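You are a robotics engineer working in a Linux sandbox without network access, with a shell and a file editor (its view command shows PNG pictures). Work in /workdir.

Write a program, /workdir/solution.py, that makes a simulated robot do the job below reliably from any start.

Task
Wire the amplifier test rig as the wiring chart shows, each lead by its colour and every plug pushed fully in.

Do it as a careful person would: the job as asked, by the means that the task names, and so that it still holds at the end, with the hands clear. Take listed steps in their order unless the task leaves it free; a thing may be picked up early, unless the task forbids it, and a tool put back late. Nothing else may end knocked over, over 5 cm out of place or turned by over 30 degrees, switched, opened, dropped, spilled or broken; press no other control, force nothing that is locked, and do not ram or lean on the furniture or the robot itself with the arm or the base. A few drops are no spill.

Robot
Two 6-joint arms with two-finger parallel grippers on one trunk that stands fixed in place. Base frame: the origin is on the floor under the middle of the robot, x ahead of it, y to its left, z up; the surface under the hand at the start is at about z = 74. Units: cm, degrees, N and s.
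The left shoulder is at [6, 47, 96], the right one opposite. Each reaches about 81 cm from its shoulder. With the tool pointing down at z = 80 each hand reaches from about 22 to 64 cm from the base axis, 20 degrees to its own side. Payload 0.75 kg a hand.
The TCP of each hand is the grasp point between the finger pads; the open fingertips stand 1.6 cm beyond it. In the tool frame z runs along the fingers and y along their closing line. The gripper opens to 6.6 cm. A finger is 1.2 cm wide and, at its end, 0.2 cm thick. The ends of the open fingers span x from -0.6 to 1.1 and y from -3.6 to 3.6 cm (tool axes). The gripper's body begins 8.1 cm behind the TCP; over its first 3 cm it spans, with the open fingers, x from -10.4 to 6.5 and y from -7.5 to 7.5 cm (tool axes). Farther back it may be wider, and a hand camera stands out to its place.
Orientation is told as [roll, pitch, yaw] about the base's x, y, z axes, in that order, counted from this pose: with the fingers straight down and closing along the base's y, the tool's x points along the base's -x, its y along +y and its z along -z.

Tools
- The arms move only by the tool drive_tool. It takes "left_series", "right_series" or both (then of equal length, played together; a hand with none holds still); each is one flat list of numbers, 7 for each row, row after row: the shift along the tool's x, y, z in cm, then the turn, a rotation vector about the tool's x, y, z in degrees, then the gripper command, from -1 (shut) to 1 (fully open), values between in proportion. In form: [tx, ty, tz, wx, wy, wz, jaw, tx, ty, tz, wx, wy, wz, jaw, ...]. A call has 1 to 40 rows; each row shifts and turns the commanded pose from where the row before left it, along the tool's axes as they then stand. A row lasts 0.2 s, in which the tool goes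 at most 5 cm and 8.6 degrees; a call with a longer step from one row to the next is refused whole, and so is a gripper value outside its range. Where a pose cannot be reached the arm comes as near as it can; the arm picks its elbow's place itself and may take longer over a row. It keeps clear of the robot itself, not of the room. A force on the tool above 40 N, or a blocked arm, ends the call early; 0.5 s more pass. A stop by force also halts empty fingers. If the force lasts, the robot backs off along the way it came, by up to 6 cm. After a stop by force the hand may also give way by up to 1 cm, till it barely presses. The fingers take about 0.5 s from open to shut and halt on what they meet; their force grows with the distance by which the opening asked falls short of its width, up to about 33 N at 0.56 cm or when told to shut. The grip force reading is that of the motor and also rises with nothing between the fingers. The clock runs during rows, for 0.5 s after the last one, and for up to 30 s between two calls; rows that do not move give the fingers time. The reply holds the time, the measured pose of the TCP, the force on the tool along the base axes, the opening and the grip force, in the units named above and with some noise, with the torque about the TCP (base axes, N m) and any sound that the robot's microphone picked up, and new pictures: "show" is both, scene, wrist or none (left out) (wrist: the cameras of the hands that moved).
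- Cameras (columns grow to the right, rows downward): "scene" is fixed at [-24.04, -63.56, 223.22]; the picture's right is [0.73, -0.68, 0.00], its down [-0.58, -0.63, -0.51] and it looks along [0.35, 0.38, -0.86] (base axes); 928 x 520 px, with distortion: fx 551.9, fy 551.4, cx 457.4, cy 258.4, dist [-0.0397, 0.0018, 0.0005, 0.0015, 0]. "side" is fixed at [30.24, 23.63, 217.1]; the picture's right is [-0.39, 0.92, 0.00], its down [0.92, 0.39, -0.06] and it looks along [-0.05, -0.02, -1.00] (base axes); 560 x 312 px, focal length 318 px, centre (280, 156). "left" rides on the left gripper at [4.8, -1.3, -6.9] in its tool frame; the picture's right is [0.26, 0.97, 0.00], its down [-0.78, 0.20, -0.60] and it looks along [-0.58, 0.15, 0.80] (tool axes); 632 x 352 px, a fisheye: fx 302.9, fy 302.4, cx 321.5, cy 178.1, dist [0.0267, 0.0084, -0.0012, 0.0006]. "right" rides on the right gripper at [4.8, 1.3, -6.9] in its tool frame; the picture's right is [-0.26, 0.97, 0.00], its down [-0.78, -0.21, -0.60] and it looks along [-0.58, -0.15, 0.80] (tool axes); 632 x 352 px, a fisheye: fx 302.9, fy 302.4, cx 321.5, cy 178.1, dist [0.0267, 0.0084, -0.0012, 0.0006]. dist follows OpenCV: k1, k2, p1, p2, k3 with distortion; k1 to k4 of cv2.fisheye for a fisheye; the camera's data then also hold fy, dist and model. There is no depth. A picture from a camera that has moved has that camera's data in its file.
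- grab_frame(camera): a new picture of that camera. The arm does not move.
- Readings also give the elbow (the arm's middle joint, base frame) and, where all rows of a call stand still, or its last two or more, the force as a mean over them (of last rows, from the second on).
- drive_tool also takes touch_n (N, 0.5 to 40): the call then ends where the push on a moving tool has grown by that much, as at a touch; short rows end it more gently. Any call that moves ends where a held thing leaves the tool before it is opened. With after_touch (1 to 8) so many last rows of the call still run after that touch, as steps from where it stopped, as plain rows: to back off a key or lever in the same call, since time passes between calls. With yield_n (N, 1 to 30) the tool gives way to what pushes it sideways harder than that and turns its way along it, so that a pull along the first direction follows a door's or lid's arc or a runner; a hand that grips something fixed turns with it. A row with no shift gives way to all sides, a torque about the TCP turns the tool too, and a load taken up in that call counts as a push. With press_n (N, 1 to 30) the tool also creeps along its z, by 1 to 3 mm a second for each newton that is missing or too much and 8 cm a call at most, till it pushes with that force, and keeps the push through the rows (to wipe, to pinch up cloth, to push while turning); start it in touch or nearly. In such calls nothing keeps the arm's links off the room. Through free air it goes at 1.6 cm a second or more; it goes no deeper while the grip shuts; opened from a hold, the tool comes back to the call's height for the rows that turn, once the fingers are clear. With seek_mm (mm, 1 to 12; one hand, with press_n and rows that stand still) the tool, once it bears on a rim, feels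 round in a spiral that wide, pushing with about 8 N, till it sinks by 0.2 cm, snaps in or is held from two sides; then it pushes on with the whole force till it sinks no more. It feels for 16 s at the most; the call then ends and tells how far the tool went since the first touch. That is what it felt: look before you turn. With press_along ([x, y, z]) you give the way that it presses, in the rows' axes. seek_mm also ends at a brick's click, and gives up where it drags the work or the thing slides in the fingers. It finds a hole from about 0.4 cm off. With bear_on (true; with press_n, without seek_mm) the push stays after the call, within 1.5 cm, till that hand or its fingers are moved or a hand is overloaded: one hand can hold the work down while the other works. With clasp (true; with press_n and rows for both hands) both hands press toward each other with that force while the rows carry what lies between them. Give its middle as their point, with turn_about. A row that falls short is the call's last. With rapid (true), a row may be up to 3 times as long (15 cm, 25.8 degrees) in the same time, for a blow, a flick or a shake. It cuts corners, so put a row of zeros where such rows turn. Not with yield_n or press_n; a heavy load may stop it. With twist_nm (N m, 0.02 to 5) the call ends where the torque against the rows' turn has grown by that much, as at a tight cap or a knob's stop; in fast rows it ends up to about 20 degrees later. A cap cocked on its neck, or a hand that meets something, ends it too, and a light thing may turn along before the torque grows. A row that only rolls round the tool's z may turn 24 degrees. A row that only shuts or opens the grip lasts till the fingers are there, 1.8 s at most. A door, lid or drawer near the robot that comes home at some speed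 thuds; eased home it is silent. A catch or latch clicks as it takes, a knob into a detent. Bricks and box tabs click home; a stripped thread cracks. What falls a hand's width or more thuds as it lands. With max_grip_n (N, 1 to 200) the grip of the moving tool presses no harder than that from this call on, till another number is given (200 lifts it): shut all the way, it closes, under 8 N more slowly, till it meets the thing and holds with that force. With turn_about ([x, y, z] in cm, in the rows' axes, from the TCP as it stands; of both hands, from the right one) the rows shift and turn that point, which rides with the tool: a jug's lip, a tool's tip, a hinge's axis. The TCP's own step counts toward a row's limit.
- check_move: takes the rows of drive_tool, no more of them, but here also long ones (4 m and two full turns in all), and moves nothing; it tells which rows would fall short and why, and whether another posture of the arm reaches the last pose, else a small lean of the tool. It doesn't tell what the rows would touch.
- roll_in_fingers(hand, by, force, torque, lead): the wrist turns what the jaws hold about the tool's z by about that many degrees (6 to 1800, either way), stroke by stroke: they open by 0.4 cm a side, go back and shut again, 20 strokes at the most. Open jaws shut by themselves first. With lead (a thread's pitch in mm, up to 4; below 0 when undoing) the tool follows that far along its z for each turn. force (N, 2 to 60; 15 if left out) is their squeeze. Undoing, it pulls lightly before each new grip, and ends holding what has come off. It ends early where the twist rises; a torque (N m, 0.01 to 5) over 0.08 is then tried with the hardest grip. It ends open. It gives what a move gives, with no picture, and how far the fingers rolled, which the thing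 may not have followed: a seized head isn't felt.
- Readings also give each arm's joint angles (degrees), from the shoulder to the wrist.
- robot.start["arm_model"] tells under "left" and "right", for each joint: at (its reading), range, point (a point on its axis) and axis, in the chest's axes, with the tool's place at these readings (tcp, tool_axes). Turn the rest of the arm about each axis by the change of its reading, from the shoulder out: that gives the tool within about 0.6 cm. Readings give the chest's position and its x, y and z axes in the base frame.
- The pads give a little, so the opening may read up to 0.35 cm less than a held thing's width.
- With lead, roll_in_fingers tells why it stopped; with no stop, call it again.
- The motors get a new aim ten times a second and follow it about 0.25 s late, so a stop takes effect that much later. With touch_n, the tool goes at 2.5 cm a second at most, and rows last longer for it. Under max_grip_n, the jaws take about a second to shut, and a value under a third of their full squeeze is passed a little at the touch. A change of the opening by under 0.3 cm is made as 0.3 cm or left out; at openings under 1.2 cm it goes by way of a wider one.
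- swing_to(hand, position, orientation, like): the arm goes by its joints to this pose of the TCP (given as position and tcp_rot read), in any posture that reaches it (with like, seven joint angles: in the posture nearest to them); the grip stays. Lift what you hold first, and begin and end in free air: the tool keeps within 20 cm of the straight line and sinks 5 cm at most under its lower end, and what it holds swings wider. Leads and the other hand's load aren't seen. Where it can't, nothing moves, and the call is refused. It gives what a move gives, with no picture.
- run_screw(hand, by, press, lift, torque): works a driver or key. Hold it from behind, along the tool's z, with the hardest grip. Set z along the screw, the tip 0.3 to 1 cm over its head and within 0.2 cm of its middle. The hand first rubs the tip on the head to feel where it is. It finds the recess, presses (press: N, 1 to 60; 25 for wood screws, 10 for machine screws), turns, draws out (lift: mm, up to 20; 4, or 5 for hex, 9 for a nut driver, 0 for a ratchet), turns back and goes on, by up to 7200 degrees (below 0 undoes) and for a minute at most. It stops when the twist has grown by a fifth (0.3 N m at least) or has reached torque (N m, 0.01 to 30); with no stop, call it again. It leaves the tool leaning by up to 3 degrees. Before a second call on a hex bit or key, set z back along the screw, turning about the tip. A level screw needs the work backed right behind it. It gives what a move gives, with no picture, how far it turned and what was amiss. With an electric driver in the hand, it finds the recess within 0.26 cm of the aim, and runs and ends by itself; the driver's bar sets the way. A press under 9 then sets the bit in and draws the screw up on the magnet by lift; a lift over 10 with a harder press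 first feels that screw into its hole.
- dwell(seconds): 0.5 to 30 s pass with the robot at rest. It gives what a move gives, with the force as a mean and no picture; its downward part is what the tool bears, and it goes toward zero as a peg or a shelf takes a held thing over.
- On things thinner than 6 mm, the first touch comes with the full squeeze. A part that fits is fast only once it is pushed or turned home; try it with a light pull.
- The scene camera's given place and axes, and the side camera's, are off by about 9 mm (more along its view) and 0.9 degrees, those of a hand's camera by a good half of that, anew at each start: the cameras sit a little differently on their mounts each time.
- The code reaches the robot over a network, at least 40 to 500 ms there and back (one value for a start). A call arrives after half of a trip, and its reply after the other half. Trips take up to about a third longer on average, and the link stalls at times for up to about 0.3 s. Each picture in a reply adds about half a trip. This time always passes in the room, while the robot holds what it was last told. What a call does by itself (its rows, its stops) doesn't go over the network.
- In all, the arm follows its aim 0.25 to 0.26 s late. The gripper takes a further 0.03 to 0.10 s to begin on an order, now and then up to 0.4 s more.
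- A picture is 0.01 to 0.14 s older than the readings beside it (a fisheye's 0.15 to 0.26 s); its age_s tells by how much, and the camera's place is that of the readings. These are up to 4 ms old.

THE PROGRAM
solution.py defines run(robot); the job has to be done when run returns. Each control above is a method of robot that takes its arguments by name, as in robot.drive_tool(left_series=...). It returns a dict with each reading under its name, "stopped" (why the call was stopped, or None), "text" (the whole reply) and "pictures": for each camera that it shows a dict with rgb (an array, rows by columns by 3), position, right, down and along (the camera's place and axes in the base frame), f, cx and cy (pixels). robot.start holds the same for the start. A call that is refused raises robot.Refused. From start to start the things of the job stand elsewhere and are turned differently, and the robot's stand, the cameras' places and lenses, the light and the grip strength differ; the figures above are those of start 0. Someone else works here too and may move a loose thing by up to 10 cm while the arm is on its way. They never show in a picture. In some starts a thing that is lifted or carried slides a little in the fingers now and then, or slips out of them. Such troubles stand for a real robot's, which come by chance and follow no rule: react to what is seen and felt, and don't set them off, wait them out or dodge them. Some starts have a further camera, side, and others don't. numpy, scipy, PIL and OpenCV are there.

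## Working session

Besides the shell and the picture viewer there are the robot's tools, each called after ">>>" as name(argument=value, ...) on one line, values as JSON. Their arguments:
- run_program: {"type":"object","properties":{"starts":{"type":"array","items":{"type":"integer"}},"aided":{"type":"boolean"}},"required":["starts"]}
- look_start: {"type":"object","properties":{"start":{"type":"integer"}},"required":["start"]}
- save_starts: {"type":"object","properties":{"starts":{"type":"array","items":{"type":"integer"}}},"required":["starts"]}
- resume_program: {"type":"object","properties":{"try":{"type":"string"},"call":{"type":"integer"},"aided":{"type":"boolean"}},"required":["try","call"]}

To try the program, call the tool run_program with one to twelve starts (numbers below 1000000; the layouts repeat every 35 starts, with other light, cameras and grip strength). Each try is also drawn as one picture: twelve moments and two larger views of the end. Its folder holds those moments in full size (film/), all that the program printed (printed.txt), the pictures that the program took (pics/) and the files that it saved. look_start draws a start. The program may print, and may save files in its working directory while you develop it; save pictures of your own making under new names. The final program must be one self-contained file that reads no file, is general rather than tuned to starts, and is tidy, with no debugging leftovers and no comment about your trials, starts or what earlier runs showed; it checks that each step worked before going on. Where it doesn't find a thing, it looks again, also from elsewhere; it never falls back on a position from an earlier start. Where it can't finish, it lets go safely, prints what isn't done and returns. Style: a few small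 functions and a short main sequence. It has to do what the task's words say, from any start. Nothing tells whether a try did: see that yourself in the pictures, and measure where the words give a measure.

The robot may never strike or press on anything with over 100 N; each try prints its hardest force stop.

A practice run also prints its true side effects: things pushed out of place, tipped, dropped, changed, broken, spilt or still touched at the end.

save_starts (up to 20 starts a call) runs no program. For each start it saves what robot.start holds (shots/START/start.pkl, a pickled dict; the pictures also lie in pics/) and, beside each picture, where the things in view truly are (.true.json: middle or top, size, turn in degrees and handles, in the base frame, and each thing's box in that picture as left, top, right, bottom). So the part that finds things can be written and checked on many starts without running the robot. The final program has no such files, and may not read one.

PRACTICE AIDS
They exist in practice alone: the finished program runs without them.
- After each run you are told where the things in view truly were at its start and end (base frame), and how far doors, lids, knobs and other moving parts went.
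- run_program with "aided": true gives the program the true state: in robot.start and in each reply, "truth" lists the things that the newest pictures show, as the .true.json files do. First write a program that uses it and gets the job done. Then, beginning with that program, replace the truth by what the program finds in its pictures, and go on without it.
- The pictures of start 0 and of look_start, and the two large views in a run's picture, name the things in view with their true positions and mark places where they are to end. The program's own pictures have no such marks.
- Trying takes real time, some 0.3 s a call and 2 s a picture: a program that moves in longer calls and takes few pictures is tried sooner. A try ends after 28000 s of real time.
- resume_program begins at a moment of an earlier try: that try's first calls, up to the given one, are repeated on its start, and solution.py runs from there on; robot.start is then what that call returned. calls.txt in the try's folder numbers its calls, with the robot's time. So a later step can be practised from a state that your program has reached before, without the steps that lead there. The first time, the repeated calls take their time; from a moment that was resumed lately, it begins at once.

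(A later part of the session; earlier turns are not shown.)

```bash
cd /workdir && sed -n 1,330p solution.py
```

```text
"""Wire the amplifier test rig with two soft arms and their hand cameras.

The rig stands loose and slides before a plug goes home. It is therefore slid to where one hand
can hold it from behind while the other presses the plugs in, and is then put back.
Poses are 4 x 4 matrices, in cm. Rig frame: origin on the table under the middle of the front
faces, x into the sockets, z up. Plug frame: origin at the body's rear shoulder, x to the pin.
"""
from collections import namedtuple
from contextlib import suppress
from itertools import compress, product

import cv2
import numpy as np
from numpy.linalg import inv, norm
from scipy.optimize import least_squares
from scipy.spatial.transform import Rotation

TABLE = 74.0
TIME_LIMIT = 1500
SOCKET_Z = 4.24
SOCKETS = {'supply -': 31.72, 'supply +': 27.31, '10A': 17.99, 'COM': 13.98, 'DC +': 6.55, 'DC -': 2.97,
           'IN': -1.24, 'SPK +': -5.42, 'SPK -': -9.02, 'OUT': -17.22, 'speaker +': -27.48,
           'speaker -': -31.48}
CHART = {'yellow': ('COM', 'DC +'), 'red': ('10A', 'supply +'), 'black': ('supply -', 'DC -'),
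         'green': ('OUT', 'IN'), 'blue': ('speaker +', 'SPK +'), 'white': ('speaker -', 'SPK -')}
# Left side, right side, top, back and colour of each unit on the rig's board.
UNITS = [(35.5, 23.53, 8.16, 10.56, (150, 145, 128)), (20.74, 11.21, 6.18, 10.72, (45, 43, 42)),
         (8.7, -11.19, 6.18, 9.84, (45, 43, 42)), (-13.7, -20.67, 6.14, 10.0, (150, 145, 128)),
         (-23.52, -35.4, 8.14, 10.7, (135, 100, 55))]


class Hitch(Exception):
    """A step that went wrong."""


# ---------------------------------------------------------------- geometry

def unit(v):
    return v / (norm(v, axis=-1, keepdims=True) + 1e-12)


def pose(position=(0, 0, 0), roll=0, pitch=0, yaw=0):
    T = np.eye(4)
    T[:3, :3] = Rotation.from_euler('xyz', [roll, pitch, yaw], degrees=True).as_matrix()
    T[:3, 3] = position
    return T


def hand(position, roll=0, pitch=0, yaw=0):
    """A tool pose, with the angles counted from fingers straight down."""
    return pose(position, roll, pitch, yaw) @ np.diag([-1., 1, -1, 1])


def heading(T):
    return np.degrees(np.arctan2(T[1, 0], T[0, 0]))


def facing(tool):
    """The yaw of a tool that points roughly down."""
    return heading(tool @ pose(yaw=90)) - 90


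def shifted(T, x=0, y=0, z=0):
    return pose((x, y, z)) @ T


def placed(T, points):
    return np.asarray(points, float) @ T[:3, :3].T + T[:3, 3]


def nudged(T, step):
    """T shifted by step[:3] and turned about its own origin by the rotation vector step[3:]."""
    T = T.copy()
    T[:3, :3] = cv2.Rodrigues(step[3:])[0] @ T[:3, :3]
    T[:3, 3] += step[:3]
    return T


def difference(A, B):
    """The step that takes B to A."""
    return np.r_[A[:3, 3] - B[:3, 3], Rotation.from_matrix(A[:3, :3] @ B[:3, :3].T).as_rotvec()]


def level(T, height):
    """T laid flat at that height."""
    return pose((*T[:2, 3], height), yaw=heading(T))


def wrapped(angle):
    return (angle + 180) % 360 - 180


def grid(*axes):
    return np.stack(np.meshgrid(*axes, indexing='ij'), -1)


# ---------------------------------------------------------------- pictures and edge models

def tones(rgb):
    """Log brightness and two log colour differences: their changes do not depend on the light."""
    mix = np.array([[1 / 3, 1 / 3, 1 / 3], [1, 0, -1], [.5, -1, .5]], np.float32)
    return np.log(np.asarray(rgb, np.float32) + 25) @ mix.T


def sample(image, uv):
    maps = uv.astype(np.float32).reshape(-1, uv.shape[-2], 2)
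    return cv2.remap(image, maps, None, cv2.INTER_LINEAR).reshape(*uv.shape[:-1], -1)


class View:
    """A hand camera's picture; `free` marks the pixels that the fingers do not cover."""

    def __init__(self, picture, opening):
        self.lens, self.opening = picture, opening
        self.tones = tones(picture['rgb'])
        self.free = np.pad(np.ones(np.subtract(self.tones.shape[:2], 8), np.float32), 4)

    def pixels(self, points):
        """Fisheye projection of points given in the camera's frame."""
        radius = np.hypot(points[..., 0], points[..., 1]) + 1e-9
        angle, k = np.arctan2(radius, points[..., 2]), self.lens['dist']
        scale = angle * np.polyval([*k[::-1], 1], angle * angle) / radius
        return (points[..., :2] * scale[..., None] * (self.lens['f'], self.lens['fy'])
                + (self.lens['cx'], self.lens['cy']))

    def slopes(self, blur):
        smooth = cv2.GaussianBlur(self.tones, (0, 0), blur)
        return [cv2.Sobel(smooth, -1, *axis, scale=1 / 8) * self.free[..., None]
                for axis in ((1, 0), (0, 1))]

    def cover(self, corners):
        """Mark the convex body with these corners (camera frame) as hiding what lies behind it."""
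        mixes = np.concatenate([corners * s + corners[:, None] * (1 - s) for s in (0, .25, .5)])
        outline = cv2.convexHull(self.pixels(mixes.reshape(-1, 3)).astype(np.int32))
        cv2.fillPoly(self.free, [outline], 0)
        cv2.polylines(self.free, [outline], True, 0, 5)

    def cover_fingers(self, mount):
        tip = [(-.17, 0, 1.6), (.78, 0, 1.6), (.78, .2, 1.6)]
        waist = [(-1.3, .3, -1.3), (1, .4, -2.4), (1.6, 1.9, -2.5)]
        root = [(-4.4, 2, -15), (-1.3, 1, -8.4), (1, 3.9, -3.8), (2.5, 3.1, -4.9), (-6, 4.5, -7.4)]
        for side in (1, -1):
            for part in (tip + waist, waist + root):
                self.cover(placed(inv(mount), np.add(part, (0, self.opening / 2, 0)) * (1, side, 1)))


def line(a, b, outward, change=(0, 0, 0), spacing=.4):
    """Edge samples: point, tangent, outward direction, change of tones outward (0: unknown)."""
    a, b = np.array(a, float), np.array(b, float)
    count = max(2, int(norm(b - a) / spacing))
    return [[a + (b - a) * (i + .5) / count, unit(b - a), outward, change] for i in range(count)]


def ring(y, radius, change, count=20):
    spokes = [np.array([0, np.cos(a), np.sin(a)]) for a in np.arange(count) * 2 * np.pi / count]
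    return [[(-.05, y, SOCKET_Z) + radius * s, np.cross((1, 0, 0), s), s, change] for s in spokes]


def rig_edges():
    mat, wood, table, rim = tones([(100, 108, 116), (125, 97, 58), (190, 180, 165), (150, 146, 132)])
    red, black, dark, lid, board = tones([(150, 30, 30), (33, 32, 30), (45, 43, 42), (68, 65, 63), (40, 90, 170)])
    edges = line((-.9, 37.55, 1.06), (-.9, -37.55, 1.06), (-1, 0, 0), wood - mat, .6)
    edges += line((-1.22, 38, 0), (-1.22, -38, 0), (-1, 0, -1), table - wood, .6)
    edges += line((.96, 7.77, 6.31), (.96, -10.23, 6.31), (-1, 0, 0), lid - board, .6)
    for side, y in ((1, 7.77), (-1, -10.23)):
        edges += line((-.9, 37.55 * side, 1.06), (3, 37.55 * side, 1.06), (0, side, 0), wood - mat)
        edges += line((.96, y, 6.31), (6, y, 6.31), (0, side, 0), lid - board)
    for left, right, top, back, colour in UNITS:
        edges += line((0, left, 1.06), (0, right, 1.06), (-1, 0, -1), mat - tones(colour))
        edges += line((0, left, top), (0, right, top), (1, 0, 1), tones(np.multiply(colour, 1.5)) - tones(colour))
        edges += line((back, left, top), (back, right, top), (1, 0, 0), spacing=.6)
        for side, y in ((1, left), (-1, right)):
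            edges += line((0, y, 1.06), (0, y, top), (0, side, 0), spacing=.3)
            edges += line((0, y, top), (back, y, top), (0, side, 0), spacing=.8)
    for name, y in SOCKETS.items():
        if name in ('IN', 'OUT'):
            edges += ring(y, .23, (1, 0, 0), 10)
        if name[-1] in '+A':
            edges += ring(y, .68, rim - red)
        elif -12 < y < 20:
            edges += ring(y, .92, dark - rim)
        elif name != 'OUT':
            edges += ring(y, .69, rim - black)
    return np.array(edges)


def finger_edges(opening):
    edges = []
    for side in (1, -1):
        corners = [(-1.476, .354, -2), (-.173, 0, 1.59), (.776, 0, 1.6), (.776, .203, 1.6), (1.31, 1.319, -1)]
        corners = np.add(corners, (0, opening / 2, 0)) * (1, side, 1)
        for i, outward in ((0, (-1, -side, 0)), (1, (0, -side, 1)), (3, (1, side, 1))):
            edges += line(corners[i], corners[i + 1], outward, (1, 0, 0), .09)
    return np.array(edges)


RIG_EDGES = rig_edges()
Fit = namedtuple('Fit', 'score matched visible to_camera pivot certainty')


def project_edges(view, edges, to_camera):
    """Pixels and picture normals of edge samples."""
    uv, along, outward = (view.pixels(placed(to_camera, edges[:, 0] + offset))
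                          for offset in (0, .01 * edges[:, 1], .01 * edges[:, 2]))
    normal = unit(along - uv)[:, ::-1] * (1, -1)
    return uv, normal * np.sign(((outward - uv) * normal).sum(1, keepdims=True))


def edge_response(slopes, uv, normal, change):
    """Contrast across each edge sample at the pixels uv, and its likeness (0..1) to that edge."""
    gx, gy = sample(slopes[0], uv), sample(slopes[1], uv)
    across = gx * normal[:, None, :1] + gy * normal[:, None, 1:]
    size = np.sqrt((gx ** 2 + gy ** 2).sum(-1)) + 1e-9
    contrast = np.where(change.any(1)[:, None], (across * unit(change)[:, None]).sum(-1), norm(across, axis=-1))
    return contrast, np.clip(contrast / size, 0, 1) ** 4 * size / (size + .02)


def edge_offsets(slopes, uv, normal, change, reach):
    """Distance along the normal to the best matching picture edge, and that match's quality."""
    steps = np.arange(-reach - 1, reach + 1.01, .5)
    contrast, like = edge_response(slopes, uv[:, None] + steps[:, None] * normal[:, None], normal, change)
    before, here, after = contrast[:, :-2], contrast[:, 1:-1], contrast[:, 2:]
    merit = ((here > before) & (here >= after) & (here > .012)) * like[:, 1:-1]
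    best = np.arange(len(uv)), (merit * np.exp(-.5 * (steps[1:-1] / reach) ** 2)).argmax(1)
    bend = np.minimum(before[best] - 2 * here[best] + after[best], -1e-9)
    offset = steps[1:-1][best[1]] + np.clip((before[best] - after[best]) / bend, -1, 1) / 4
    return offset, np.where(merit[best] > .3, merit[best], 0)


def refine(view, slopes, edges, to_camera, guess, spread, pivot, reaches=(9, 6, 4, 3, 2, 2)):
    """Slide a model onto the picture's edges, held near the guess (both: model to camera)."""
    pivot = pose(pivot)
    prior = 1 / np.r_[spread[:3], np.radians(spread[3:])] ** 2
    for reach in reaches:
        uv, normal = project_edges(view, edges, to_camera)
        offset, quality = edge_offsets(slopes, uv, normal, edges[:, 3], reach)
        pull = np.stack([((view.pixels(placed(to_camera, edges[:, 0] + 1e-3 * e)) - uv) * normal).sum(1)
                         for e in np.eye(3)], 1) / 1e-3
        J = np.c_[pull, np.cross(edges[:, 0] - pivot[:3, 3], pull)]
        drift, step = difference(inv(guess) @ to_camera @ pivot, pivot), np.zeros(6)
        for tolerance in (1, .6, .35, .35):
            weight = quality / (1 + ((offset - J @ step) / (reach * tolerance)) ** 2) ** 2
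            certainty = J.T @ (J * weight[:, None]) / 4
            step = np.linalg.solve(certainty + np.diag(prior), J.T @ (weight * offset) / 4 - prior * drift)
        to_camera = to_camera @ nudged(pivot, step) @ inv(pivot)
    score = weight.sum() - prior @ (drift + step) ** 2 / 2
    return Fit(score, weight, sample(view.free, uv)[:, 0], to_camera, pivot, certainty)


def share(fit):
    """How much of the model's visible edges was found in the picture."""
    return fit.matched.sum() / max(fit.visible.sum(), 60)


def fit_model(view, edges, guess, span, spread, yaws=(0,)):
    """The model's best fit within shifts of `span` round the guess."""
    distance = norm(placed(guess, edges[:, 0]), axis=1)
    edges, cell = edges[distance < distance.min() + 30], np.percentile(distance, 15) / 60
    shifts = grid(*[np.linspace(-s, s, 2 * round(s / cell / k) + 1) * (s > cell * k / 2)
                    for s, k in zip(span, (1, 1, 2))]).reshape(-1, 3)
    coarse, few, trials = view.slopes(3), edges[::1 + len(edges) // 250], []
    for yaw in yaws:
        turned = guess @ pose(yaw=yaw)
        normal = project_edges(view, few, turned)[1]
        merit = np.concatenate([
            edge_response(coarse, view.pixels(placed(turned, few[:, :1] + part)), normal, few[:, 3])[1].sum(0)
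            for part in np.array_split(shifts, 1 + len(shifts) // 500)])
        for _ in range(6):
            best = merit.argmax()
            trials.append((merit[best], turned @ pose(shifts[best])))
            merit[norm(shifts - shifts[best], axis=1) < 3.1 * cell] = -1
    fine = view.slopes(1)
    starts = [guess] + [T for _, T in sorted(trials, key=lambda t: -t[0])[:7]]
    pivot = placed(inv(guess), (0, 0, 12))
    return max((refine(view, fine, edges, T, guess, spread, pivot) for T in starts), key=lambda fit: fit.score)


# ---------------------------------------------------------------- finding plugs

PIXEL, RADIUS = .1, .55
# Tones of each lead and of a gilt pin against the table top.
LOOKS = {'black': (-.95, -.04, .02), 'red': (-.58, .8, .4), 'yellow': (-.27, .92, -.33),
         'green': (-.53, -.13, -.41), 'blue': (-.45, -.8, .06), 'white': (.18, -.03, 0), 'pin': (-.3, .25, -.08)}
Plug = namedtuple('Plug', 'score colour pose under')


def patch(xs, ys):
    """Points that fill the range xs at the distances ys on both sides of a plug's axis."""
    return grid(np.arange(xs[0], xs[1] + .01, .15), np.r_[ys, np.negative(ys)]).reshape(-1, 2)


BODY, TAIL, PIN = patch((.08, 2.7), (.1, .3, .45)), patch((-1.2, -.15), (.05,)), patch((3, 4.1), (.05,))
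BESIDE, JAWS = patch((0, 2.7), (.7, .9, 1.1)), patch((.3, 2.1), (.85, 1.1, 1.35))
ENDS = np.r_[patch((2.85, 3.5), (.3, .45)), patch((-.75, -.15), (.5, .65)), patch((4.6, 5), (.1,))]
BANDS = [patch((x, x + .2), (.1, .3)) for x in np.arange(-1, 4.2, .15)]
CABLE, BEYOND = patch((-3.2, -2.6), (0,)), patch((5.3, 5.9), (0,))


def likeness(contrast, colour):
    """How much (0..1) each pixel's contrast with the table is that of the colour."""
    weights = (1, 1.5, 2) if colour in ('black', 'white') else (.35, 1, 1.5)
    look, contrast = np.multiply(LOOKS[colour], weights), contrast * weights
    if colour == 'white':
        contrast[..., 0] = cv2.morphologyEx(cv2.GaussianBlur(contrast[..., 0], (0, 0), 1), cv2.MORPH_TOPHAT,
                                            cv2.getStructuringElement(cv2.MORPH_ELLIPSE, (17, 17))) * .8
    along = contrast @ unit(look)
    across = norm(contrast - along[..., None] * unit(look), axis=-1)
    return (np.clip(along / norm(look) * 2.5 - .8, 0, 1)
            * np.clip(2 - across / (.05 + .25 * np.abs(along)), 0, 1)).astype(np.float32)


def table_contrast(view, corner, size):
    """The picture redrawn at the height of a lying plug's axis, as contrast with the table round about."""
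    axes = [c + np.arange(0, s, PIXEL) for c, s in zip(corner, size)]
    points = placed(inv(view.camera), grid(*axes, [TABLE + RADIUS])[:, :, 0])
    uv = view.pixels(points)
    image, seen = sample(view.tones, uv), (sample(view.free, uv)[..., 0] > .9) & (norm(points, axis=-1) < 48)
    sparse = np.pad(np.where(seen[..., None], image, np.inf)[3::6, 3::6], ((5, 5), (5, 5), (0, 0)), 'edge')
    windows = np.lib.stride_tricks.sliding_window_view(sparse, (11, 11), (0, 1))
    ranked = np.sort(windows.reshape(*windows.shape[:3], -1))
    rank = (np.isfinite(ranked).sum(-1) * (.6, .5, .5)).astype(int)
    table = np.nan_to_num(np.take_along_axis(ranked, rank[..., None], -1)[..., 0], posinf=0)
    return (image - cv2.resize(table.astype(np.float32), image.shape[1::-1])) * seen[..., None], seen


def spoke(eye, turn):
    """The direction square to a plug's axis that is `turn` away from the eye."""
    angle = np.arctan2(eye[2], eye[1]) + turn
    return np.array([0, np.cos(angle), np.sin(angle)])
```

```bash
cd /workdir && sed -n 330,760p solution.py
```

```text
def flanks(eye, x0, r0, x1, r1, change=(0, 0, 0), spacing=.2):
    """The two sides of a plug's part, which has the radius r0 at x0 and r1 at x1."""
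    outs = [spoke(eye, side * np.arccos(r0 / np.hypot(*eye[1:]))) for side in (1, -1)]
    return [line((x0, 0, 0) + r0 * out, (x1, 0, 0) + r1 * out, out, change, spacing) for out in outs]


def rim(eye, x, radius, turns, change=(0, 0, 0)):
    spokes = [spoke(eye, turn) for turn in turns]
    return [[(x, 0, 0) + radius * s, np.cross((1, 0, 0), s), (1, 0, 0), change] for s in spokes]


def plug_edges(eye, change):
    """A lying plug's outline as seen from `eye`, in parts: two sides, the front, two pin sides, the tail."""
    turns = np.array([-1.1, -.9, -.7, -.5, .5, .7, .9, 1.1]) + np.pi * (eye[0] > 2.7)
    return [*flanks(eye, 0, .56, 2.7, .56, change), rim(eye, 2.7, .56, turns, change),
            *flanks(eye, 3.1, .2, 4.11, .2), sum(flanks(eye, -1, .22, -.15, .37, change), [])]


def held_edges(eye):
    """The outline of a plug between the fingers."""
    arc = np.linspace(-1, 1, 15)
    return np.concatenate([
        rim(eye, 2.68, .55, arc), rim(eye, 0, .55, arc), rim(eye, -.82, .26, arc[::2]), rim(eye, 4.28, .1, arc[::3]),
        *flanks(eye, .1, .57, 2.6, .57, spacing=.3), *flanks(eye, -.77, .26, -.1, .37, spacing=.12),
        *flanks(eye, 3.6, .2, 4.2, .2, spacing=.15)])


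def seen_grip(arm):
    """The tool's pose in the held plug's frame by the newest picture: the plug may have slid or tilted."""
    view, guess = View(arm.picture, arm.opening), inv(arm.grip @ arm.mount)
    slopes, edges = view.slopes(1), held_edges(inv(guess)[:3, 3])
    starts = [guess @ pose((1.3 + x, 0, z), pitch=pitch) @ pose((-1.3, 0, 0))
              for x, z, pitch in product(np.linspace(-.5, .5, 5), (0, .35), range(-20, 21, 10))]
    fits = (refine(view, slopes, edges, T, guess, (.4, .1, .3, .1, 12, 2), (1.3, 0, 0), (4, 3, 2)) for T in starts)
    return inv(arm.mount @ max(fits, key=lambda fit: fit.score).to_camera)


def fit_plug(view, slopes, colour, guess, spread):
    """The plug's pose near the guess, and how well each part of its outline shows."""
    to_camera = inv(view.camera) @ guess
    parts = plug_edges(inv(to_camera)[:3, 3], np.negative(LOOKS[colour]))
    reach = max(2, 55 / norm(to_camera[:3, 3]))
    fit = refine(view, slopes, np.concatenate(parts), to_camera, to_camera, spread, (1.35, 0, 0), (2 * reach, reach, reach))
    shown = [part.mean() for part in np.split(fit.matched, np.cumsum([len(part) for part in parts])[:-1])]
    return view.camera @ fit.to_camera, np.array(shown)


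def coverage(image, points, poses):
    """An image's mean over a plug's points, for plugs with their middles and headings at `poses`."""
    c, s = np.cos(np.radians(poses[:, 2:])), np.sin(np.radians(poses[:, 2:]))
    x, y = points[:, 0] - 1.35, points[:, 1]
    uv = np.stack([poses[:, 1:2] + s * x + c * y, poses[:, :1] + c * x - s * y], -1) / PIXEL
    return sample(image.astype(np.float32, copy=False), uv).mean((1, 2))


def plug_shapes(own, pin):
    """Score, middle and heading of each plug-shaped patch in the images of lead and pin colour."""
    def best_of(poses):
        poses = poses.reshape(-1, 3)
        merit = sum(weight * coverage(image, points, poses) for weight, image, points in (
            (1, own, BODY), (.3, own, TAIL), (.3, pin, PIN), (-.7, own, BESIDE), (-.5, own, ENDS),
            (.15, widened, CABLE), (-.15, widened, BEYOND)))
        return merit.max() / 1.7, poses[merit.argmax()]

    widened = cv2.dilate(own, cv2.getStructuringElement(cv2.MORPH_ELLIPSE, (11, 11)))
    blobs = cv2.GaussianBlur(own, (0, 0), 4) - cv2.GaussianBlur(own, (0, 0), 14)
    peaks = np.argwhere((blobs > .25) & (blobs == cv2.dilate(blobs, np.ones((11, 11)))))
    coarse, fine = np.linspace(-.75, .75, 7), np.linspace(-.2, .2, 5)
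    for peak in sorted(peaks, key=lambda p: -blobs[tuple(p)])[:25]:
        _, rough = best_of(grid(coarse, coarse, np.arange(0, 360, 12)) + (*peak * PIXEL, 0))
        yield best_of(grid(fine, fine, np.arange(-9, 10, 3)) + rough)


def lead_across(looks, colour, at):
    """The colour of another lead that lies across the plug at this place, if any. Bare pins look white."""
    across = {other: max(coverage(looks[other], band, at[None])[0] for band in BANDS)
              for other in CHART if other not in (colour, 'white')}
    return max(across, key=across.get) if max(across.values()) > .35 else None


def find_plugs(view, colour, middle, reach, least=.5):
    """Plugs of this colour lying on the table within `reach` of `middle`, the freest first."""
    corner = np.subtract(middle[:2], reach + 4)
    contrast, seen = table_contrast(view, corner, (2 * reach + 8,) * 2)
    slopes, clutter, plugs = view.slopes(.8), norm(contrast, axis=-1) > .3, []
    looks = {name: likeness(contrast, name) for name in LOOKS}
    own, pin = looks[colour], looks['pin'] if colour != 'green' else np.clip(abs(contrast[..., 0]) * 5, 0, 1)
    pin = pin * (1 - own) if colour in ('yellow', 'green') else pin
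    for score, at in plug_shapes(own, pin):
        visible, body, tip, crowded = (coverage(image, points, at[None])[0] for image, points in (
            (seen, np.r_[BODY, PIN]), (own, BODY), (pin, PIN), (clutter, JAWS)))
        if score > least and visible > .9 and body > 1.2 * least and tip > .35:
            guess = pose((*corner + at[:2], TABLE + RADIUS), yaw=at[2]) @ pose((-1.35, 0, 0))
            plug, shown = fit_plug(view, slopes, colour, guess, (.3, .3, .01, .1, .1, 8))
            if shown.mean() > .15:
                plugs.append(Plug(score + shown.mean() - 2 * crowded, colour, level(plug, TABLE + RADIUS),
                                  lead_across(looks, colour, at)))
    plugs.sort(key=lambda plug: -plug.score)
    middles = [placed(plug.pose, (1.35, 0, 0)) for plug in plugs]
    return [plug for i, plug in enumerate(plugs) if all(norm(middles[i] - better) > 1 for better in middles[:i])]


# ---------------------------------------------------------------- arms

JOINTS = [0, 1, 3, 4, 5, 6]
STIFFNESS = np.array([310, 340, 600, 150, 250, 60]) / np.radians(1)
WRIST_TO_TCP = 18.5


def usual_lag(reach):
    """Where weight and friction leave each joint beside its command, after rising and after falling."""
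    return np.radians([[-.25, reach / 70 - 1, -.3, -.5, -.3, -.3], [.25, reach / 24 - .2, .6, .5, .3, .3]])


class Arm:
    """A soft arm. `tool` is the true pose of its TCP: the read joints plus their `offsets`."""

    def __init__(self, robot, side):
        model, chest = robot.start['arm_model'][side], pose(robot.start['chest position'])
        chest[:3, :3] = np.transpose(robot.start['chest axes'])
        self.robot, self.side, self.sign = robot, side, 1 if side == 'left' else -1
        self.zero, self.limits = np.radians(model['at'])[JOINTS], np.radians(model['range'])[JOINTS]
        self.points = placed(chest, model['point'])[JOINTS]
        self.axes = unit(np.array(model['axis'])[JOINTS] @ chest[:3, :3].T)
        self.rest = chest @ pose(model['tcp'])
        self.rest[:3, :3] = Rotation.from_matrix(chest[:3, :3] @ np.transpose(model['tool_axes'])).as_matrix()
        self.offsets, self.lag, self.trail = np.zeros(6), usual_lag(30), np.zeros(6)
        self.mount, self.other, self.grip, self.jaws = None, None, None, 6.6
        self.adrift, self.braced, self.snapped = True, 0, False
        self.read(robot.start)
        self.command = self.joints

    @property
    def tool(self):
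        return self.forward(self.joints + self.offsets)[0]

    def read(self, reply):
        side = self.side
        self.opening, self.picture = reply[side + '_gripper_width'], reply.get('pictures', {}).get(side)
        self.time, self.force = reply['time'], np.array(reply[side + '_ft_force'])
        self.snapped |= 'snap' in (reply.get('heard') or '')
        self.joints = self.solve(hand(reply[side + '_position'], *reply[side + '_tcp_rot']),
                                 np.radians(reply[side + '_joint angles'])[JOINTS])

    def view(self):
        view = View(self.picture, self.opening)
        view.camera = self.tool @ self.mount
        view.cover_fingers(self.mount)
        return view

    def forward(self, joints):
        """Tool pose and Jacobian at these joint angles."""
        T, axes, points = np.eye(4), [], []
        for axis, point, angle in zip(self.axes, self.points, joints - self.zero):
            axes.append(T[:3, :3] @ axis)
            points.append(placed(T, point))
            step = np.eye(4)
            step[:3, :3] = cv2.Rodrigues(axis * angle)[0]
            step[:3, 3] = point - step[:3, :3] @ point
            T = T @ step
        T = T @ self.rest
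        return T, np.c_[np.cross(axes, T[:3, 3] - points), axes].T

    def bearing(self, T):
        return np.degrees(np.arctan2(*(T[:2, 3] - self.points[0, :2])[::-1]))

    def coordinates(self, joints):
        """The tool's position, roll, pitch and yaw; the yaw follows the wrist without wrapping."""
        T, turn = self.forward(joints)[0], np.degrees(joints[0] - joints[5]) * self.axes[0, 2]
        roll, pitch, yaw = Rotation.from_matrix((T @ hand((0, 0, 0)))[:3, :3]).as_euler('xyz', degrees=True)
        return np.r_[T[:3, 3], roll, pitch, turn + wrapped(yaw - turn)]

    def solve(self, T, joints=None):
        if joints is None:
            bearing, way = self.bearing(T), self.axes[0, 2]
            joints = np.radians([bearing * way, 10, 90, 0, 70, wrapped(bearing - facing(T)) * way])
        weights = np.repeat([1, 20], 3)
        for _ in range(40):
            here, J = self.forward(joints)
            miss, J = difference(T, here) * weights, J * weights[:, None]
            if norm(miss) < 1e-3:
                break
            step = np.linalg.solve(J.T @ J + .05 * np.eye(6), J.T @ miss)
            joints = joints + step * min(1, .3 / abs(step).max())
        return joints

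    def reaches(self, T, elbow=35):
        """Whether the arm gets there with its elbow and its wrist still bent."""
        joints = self.solve(T)
        return (norm(difference(T, self.forward(joints)[0])) < .02
                and joints[2] > np.radians(elbow) and joints[4] > np.radians(16) and abs(joints[3]) < np.radians(72)
                and np.all(abs(joints - self.limits.mean(1)) < np.ptp(self.limits, axis=1) / 2 - .05))

    def clears_body(self, T):
        """Whether the robot's own body leaves room for this pose."""
        rows = self.rows(self.solve(shifted(T, x=-.4, z=-.6)) - self.offsets, 4)
        return 'in reach' in self.robot.check_move(**{self.side + '_series': rows})['text']

    def command_for(self, goal, push):
        """Joint command that brings the tool to rest at the goal, or presses there with the force `push`."""
        joints = self.solve(goal) - self.offsets
        if push is not None:
            return joints - self.trail + self.forward(joints)[1][:3].T @ push / STIFFNESS
        if norm(goal[:3, 3] - self.tool[:3, 3]) > 4:
            self.lag = usual_lag(norm(goal[:2, 3] - self.points[0, :2]))
        joints[3:] = np.where(abs(joints - self.joints) < np.radians(.4), self.joints, joints)[3:]
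        here, J = self.forward(joints + self.offsets)
        joints[:3] += np.linalg.lstsq(J[:3, :3], goal[:3, 3] - here[:3, 3], .05)[0]
        way = joints - self.joints
        return joints - np.select([way > 4e-4, way < -4e-4], self.lag, np.clip(self.joints - self.command, *self.lag))

    def learn_lag(self, before):
        lag, way, middle = np.clip(self.trail, *self.lag + [[-.02], [.02]]), self.joints - before, self.lag.mean(0)
        self.lag[0] = np.where((way > 4e-4) & (lag < middle) | (lag < self.lag[0]), lag, self.lag[0])
        self.lag[1] = np.where((way < -4e-4) & (lag > middle) | (lag > self.lag[1]), lag, self.lag[1])

    def rows(self, command, count, hold=0):
        """Rows that lead straight from the present command to this one."""
        path = np.linspace(self.coordinates(self.command), self.coordinates(command), count + 1)
        poses = [hand(c[:3], *c[3:]) for c in path]
        steps = [difference(inv(a) @ b, np.eye(4)) for a, b in zip(poses, poses[1:])] + [np.zeros(6)] * hold
        return [float(v) for step in steps for v in (*step[:3], *np.degrees(step[3:]), self.jaws / 3.3 - 1)]

    def reset_command(self):
        """After a stop, tell the robot the commanded pose outright, so that later steps count from it."""
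        if self.adrift:
            *position, roll, pitch, yaw = map(float, self.coordinates(self.command))
            with suppress(self.robot.Refused):
                self.read(self.robot.swing_to(hand=self.side, position=position, orientation=[roll, pitch, wrapped(yaw)],
                                              like=np.insert(np.degrees(self.command), 2, 0).tolist()))
                self.adrift = False

    def go(self, goal, push=None, **options):
        move({self: goal}, {} if push is None else {self: push}, **options)

    def bear(self, force, boost=(0, 0, 0), **options):
        """Press with this force from where the tool stands; the wrist alone adds `boost`."""
        T, J = self.forward(self.joints)
        torques = J.T @ np.r_[force, np.cross(WRIST_TO_TCP * T[:3, 2], boost)]
        drive({self: self.joints - self.lag.mean(0) + torques / STIFFNESS}, .5, **options)

    def ease(self, down=0):
        with suppress(Hitch):
            self.bear((0, 0, -down))

    def set_jaws(self, width):
        self.jaws = width
        try:
            drive({self: self.command}, hold=3)
        except Hitch:
            drive({self: self.command}, hold=3)

    def look(self):
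        drive({self: self.command}, hold=0, look=True)

    def holds(self):
        return self.jaws == 0 and .85 < self.opening < 1.15


def drive(commands, speed=4, hold=1, look=False, batch=16):
    """Take the arms to these joint commands together, in calls of `batch` rows."""
    ways = [arm.coordinates(command) - arm.coordinates(arm.command) for arm, command in commands.items()]
    count = int(max(max(norm(way[:3]) / speed, norm(way[3:]) / 6.5) for way in ways)) + 1
    series = {arm.side + '_series': arm.rows(command, count, hold + look) for arm, command in commands.items()}
    first, total = next(iter(commands)), count + hold + look
    for rows in np.array_split(np.arange(7 * total).reshape(-1, 7), -(-total // batch)):
        try:
            reply = first.robot.drive_tool(show='wrist' if look and rows[-1, 0] == 7 * total - 7 else 'none',
                                           **{key: numbers[rows[0, 0]:rows[-1, -1] + 1] for key, numbers in series.items()})
        except first.robot.Refused:
            reply = dict(first.robot.dwell(seconds=.5), stopped='refused')
        short = 'out of reach' in reply['text']
        for arm in (first, first.other):
            arm.read(reply)
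            eased = arm.braced and arm.force[2] < 5
            if reply['stopped'] or (short if arm in commands else eased):
                arm.command, arm.adrift, arm.braced = arm.joints, True, 0
            if arm in commands:
                arm.braced = 0
        if reply['stopped'] or short:
            raise Hitch('the arm was stopped')
    for arm, command in commands.items():
        arm.command = command


def move(goals, pushes=(), speed=4, **options):
    """Take the tools to these true poses: through free air, or on the same way with `pushes` (N)."""
    pushes, before = dict(pushes), {arm: arm.joints for arm in goals}
    drive({arm: arm.command_for(goal, pushes.get(arm)) for arm, goal in goals.items()}, speed, **options)
    for arm in goals:
        if arm not in pushes:
            arm.trail = arm.joints - arm.command
            if speed < 1:
                arm.learn_lag(before[arm])


def rise(*arms, height=13):
    """Lift the hands that are lower than that over the table."""
    ways = {arm: TABLE + height - arm.tool[2, 3] for arm in arms}
    low = {arm: shifted(arm.tool, z=way) for arm, way in ways.items() if way > 1.5}
    if low:
        move(low, speed=2.5)
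    for arm in arms:
        arm.reset_command()


def first_lean(arm, make, leans, elbow=35):
    """The first of the leans with which the arm reaches the pose `make(*lean)`."""
    for lean in leans:
        T = make(*lean)
        if arm.reaches(T, elbow) and (T[0, 3] > 32 or arm.clears_body(T)):
            return lean
    raise Hitch('a place is out of reach')


# ---------------------------------------------------------------- finding the rig

OFFSET_SPREAD = np.radians([.9, .4, .4, 2, 1.5, 1.5])
# Place before the rig and roll, pitch and yaw of the left hand; the right hand mirrors them.
SURVEY = [((-11, 22, 23), 0, -15, 0), ((-10, 26, 19), 0, -10, 35), ((-11, 21, 18), 0, -10, -45),
          ((-15, 17, 12), -15, -25, 0), ((-15, 45, 16), 0, -15, -60), ((-9, 32, 13), 10, -20, 0)]


class Bench:
    """The two arms, the rig's pose and the colour that sits in each socket."""

    def __init__(self, robot):
        self.arms = left, right = Arm(robot, 'left'), Arm(robot, 'right')
        left.other, right.other = right, left
        self.rig, self.home, self.plugged = pose((49, 0, TABLE)), None, {}


def mirrored(arm, position, roll=0, pitch=0, yaw=0):
    return hand(np.multiply(position, (1, arm.sign, 1)), roll * arm.sign, pitch, yaw * arm.sign)


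def find_mounts(arms):
    """Find each camera's true place on its hand from the outline of the open fingers."""
    fits = {arm: [] for arm in arms}
    for spot in ((27, 42, 98), (24, 30, 92), (27, 55, 94), (22, 36, 88)):
        move({arm: mirrored(arm, spot, pitch=5) for arm in arms}, look=True)
        for arm in arms:
            camera = pose(arm.picture['position'])
            camera[:3, :3] = np.transpose([arm.picture[axis] for axis in ('right', 'down', 'along')])
            fits[arm].append(fit_model(View(arm.picture, arm.opening), finger_edges(arm.opening),
                                       inv(camera) @ arm.tool, (1.8, 1.8, 1.8), (.7, .7, .7, .4, .4, .4)))
            arm.mount = inv(max(fits[arm], key=share).to_camera)
        if all(max(map(share, fits[arm])) > .62 for arm in arms):
            return


def fit_rig(view, guess, span, spread):
    yaws = np.linspace(-6, 6, 5) if span[1] > 5 else (0,)
    fit = fit_model(view, RIG_EDGES, inv(view.camera) @ guess, span, spread, yaws)
    least_share, least_score = (.2, 25) if span[1] > 2 else (.08, 15)
    return fit if share(fit) > least_share and fit.score > least_score else None


def calibrate(bench, sightings):
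    """Find the joint offsets and the rig's pose that explain all sightings (arm, joints, fit)."""
    slack = np.diag(np.repeat([.07, np.radians(.15)], 3) ** 2)
    weights = [inv(np.linalg.cholesky(inv(fit.certainty + 1e-2 * np.eye(6)) + slack)) for *_, fit in sightings]

    def misfit(x):
        bench.rig, terms = pose(x[:3], yaw=x[3]), [[(x[2] - TABLE) / .03]]
        for arm, offsets in zip(bench.arms, x[4:].reshape(2, 6)):
            arm.offsets = offsets * OFFSET_SPREAD
        for weight, (arm, joints, fit) in zip(weights, sightings):
            seen = arm.forward(joints + arm.offsets)[0] @ arm.mount @ fit.to_camera
            terms.append(weight @ difference(inv(seen) @ bench.rig @ fit.pivot, fit.pivot))
        return np.concatenate(terms + [x[4:]])

    guess = np.r_[bench.rig[:3, 3], heading(bench.rig), *(arm.offsets / OFFSET_SPREAD for arm in bench.arms)]
    misfit(least_squares(misfit, guess, loss='soft_l1', f_scale=2, ftol=1e-5, max_nfev=30).x)


def survey(bench):
    """Look at the rig from several sides, which also shows each arm's joint offsets."""
    rise(*bench.arms)
    find_mounts(bench.arms)
    sightings = []
    for tried, (spot, *angles) in enumerate(SURVEY * 2, 1):
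        spot = spot if sightings else (*spot[:2], 23)
        move({arm: bench.rig @ mirrored(arm, spot, *angles) for arm in bench.arms}, look=True)
        for arm in bench.arms:
            known = sum(seer is arm for seer, *_ in sightings)
            fit = (known and fit_rig(arm.view(), bench.rig, (2.5, 2.5, 1), (2, 2, 2, 4, 4, 4))
                   or fit_rig(arm.view(), bench.rig, (10, 16, 2), (8, 8, 3, 4, 4, 6)))
            if fit:
                sightings.append((arm, arm.joints, fit))
                calibrate(bench, sightings)
        if tried >= len(SURVEY) and all(sum(seer is arm for seer, *_ in sightings) > 3 for arm in bench.arms):
            bench.home = bench.rig
            return
    raise Hitch('the rig was not found')


def sight_rig(bench, arm, span=1.5):
    """The rig's pose as this arm's newest picture shows it."""
    view = arm.view()
    fit = fit_rig(view, bench.rig, (span, span, 0), (span, span, .2, .25, .25, span))
    if not fit:
        raise Hitch('the rig is not in sight')
    bench.rig = level(view.camera @ fit.to_camera @ fit.pivot, TABLE) @ pose(-fit.pivot[:3, 3] * (1, 1, 0))
    return view.camera @ fit.to_camera


def close_up(bench, arm):
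    """The rig's pose by a new picture from where the hand stands; if that shows too little, as last seen."""
    arm.look()
    with suppress(Hitch):
        return sight_rig(bench, arm)
    return bench.rig


def locate_rig(bench, arm):
    """Look at the rig from above its front, and from further places if need be."""
    rise(*bench.arms)
    arm.jaws = 6.6
    for spot in ((-3, 24, 18), (-11, 26, 23), (4, 16, 24), (-6, 42, 24)):
        arm.go(bench.rig @ mirrored(arm, spot), look=True)
        for span in (2.5, 12):
            with suppress(Hitch):
                return sight_rig(bench, arm, span)
    raise Hitch('the rig is lost from sight')


def park(*arms):
    rise(*arms)
```

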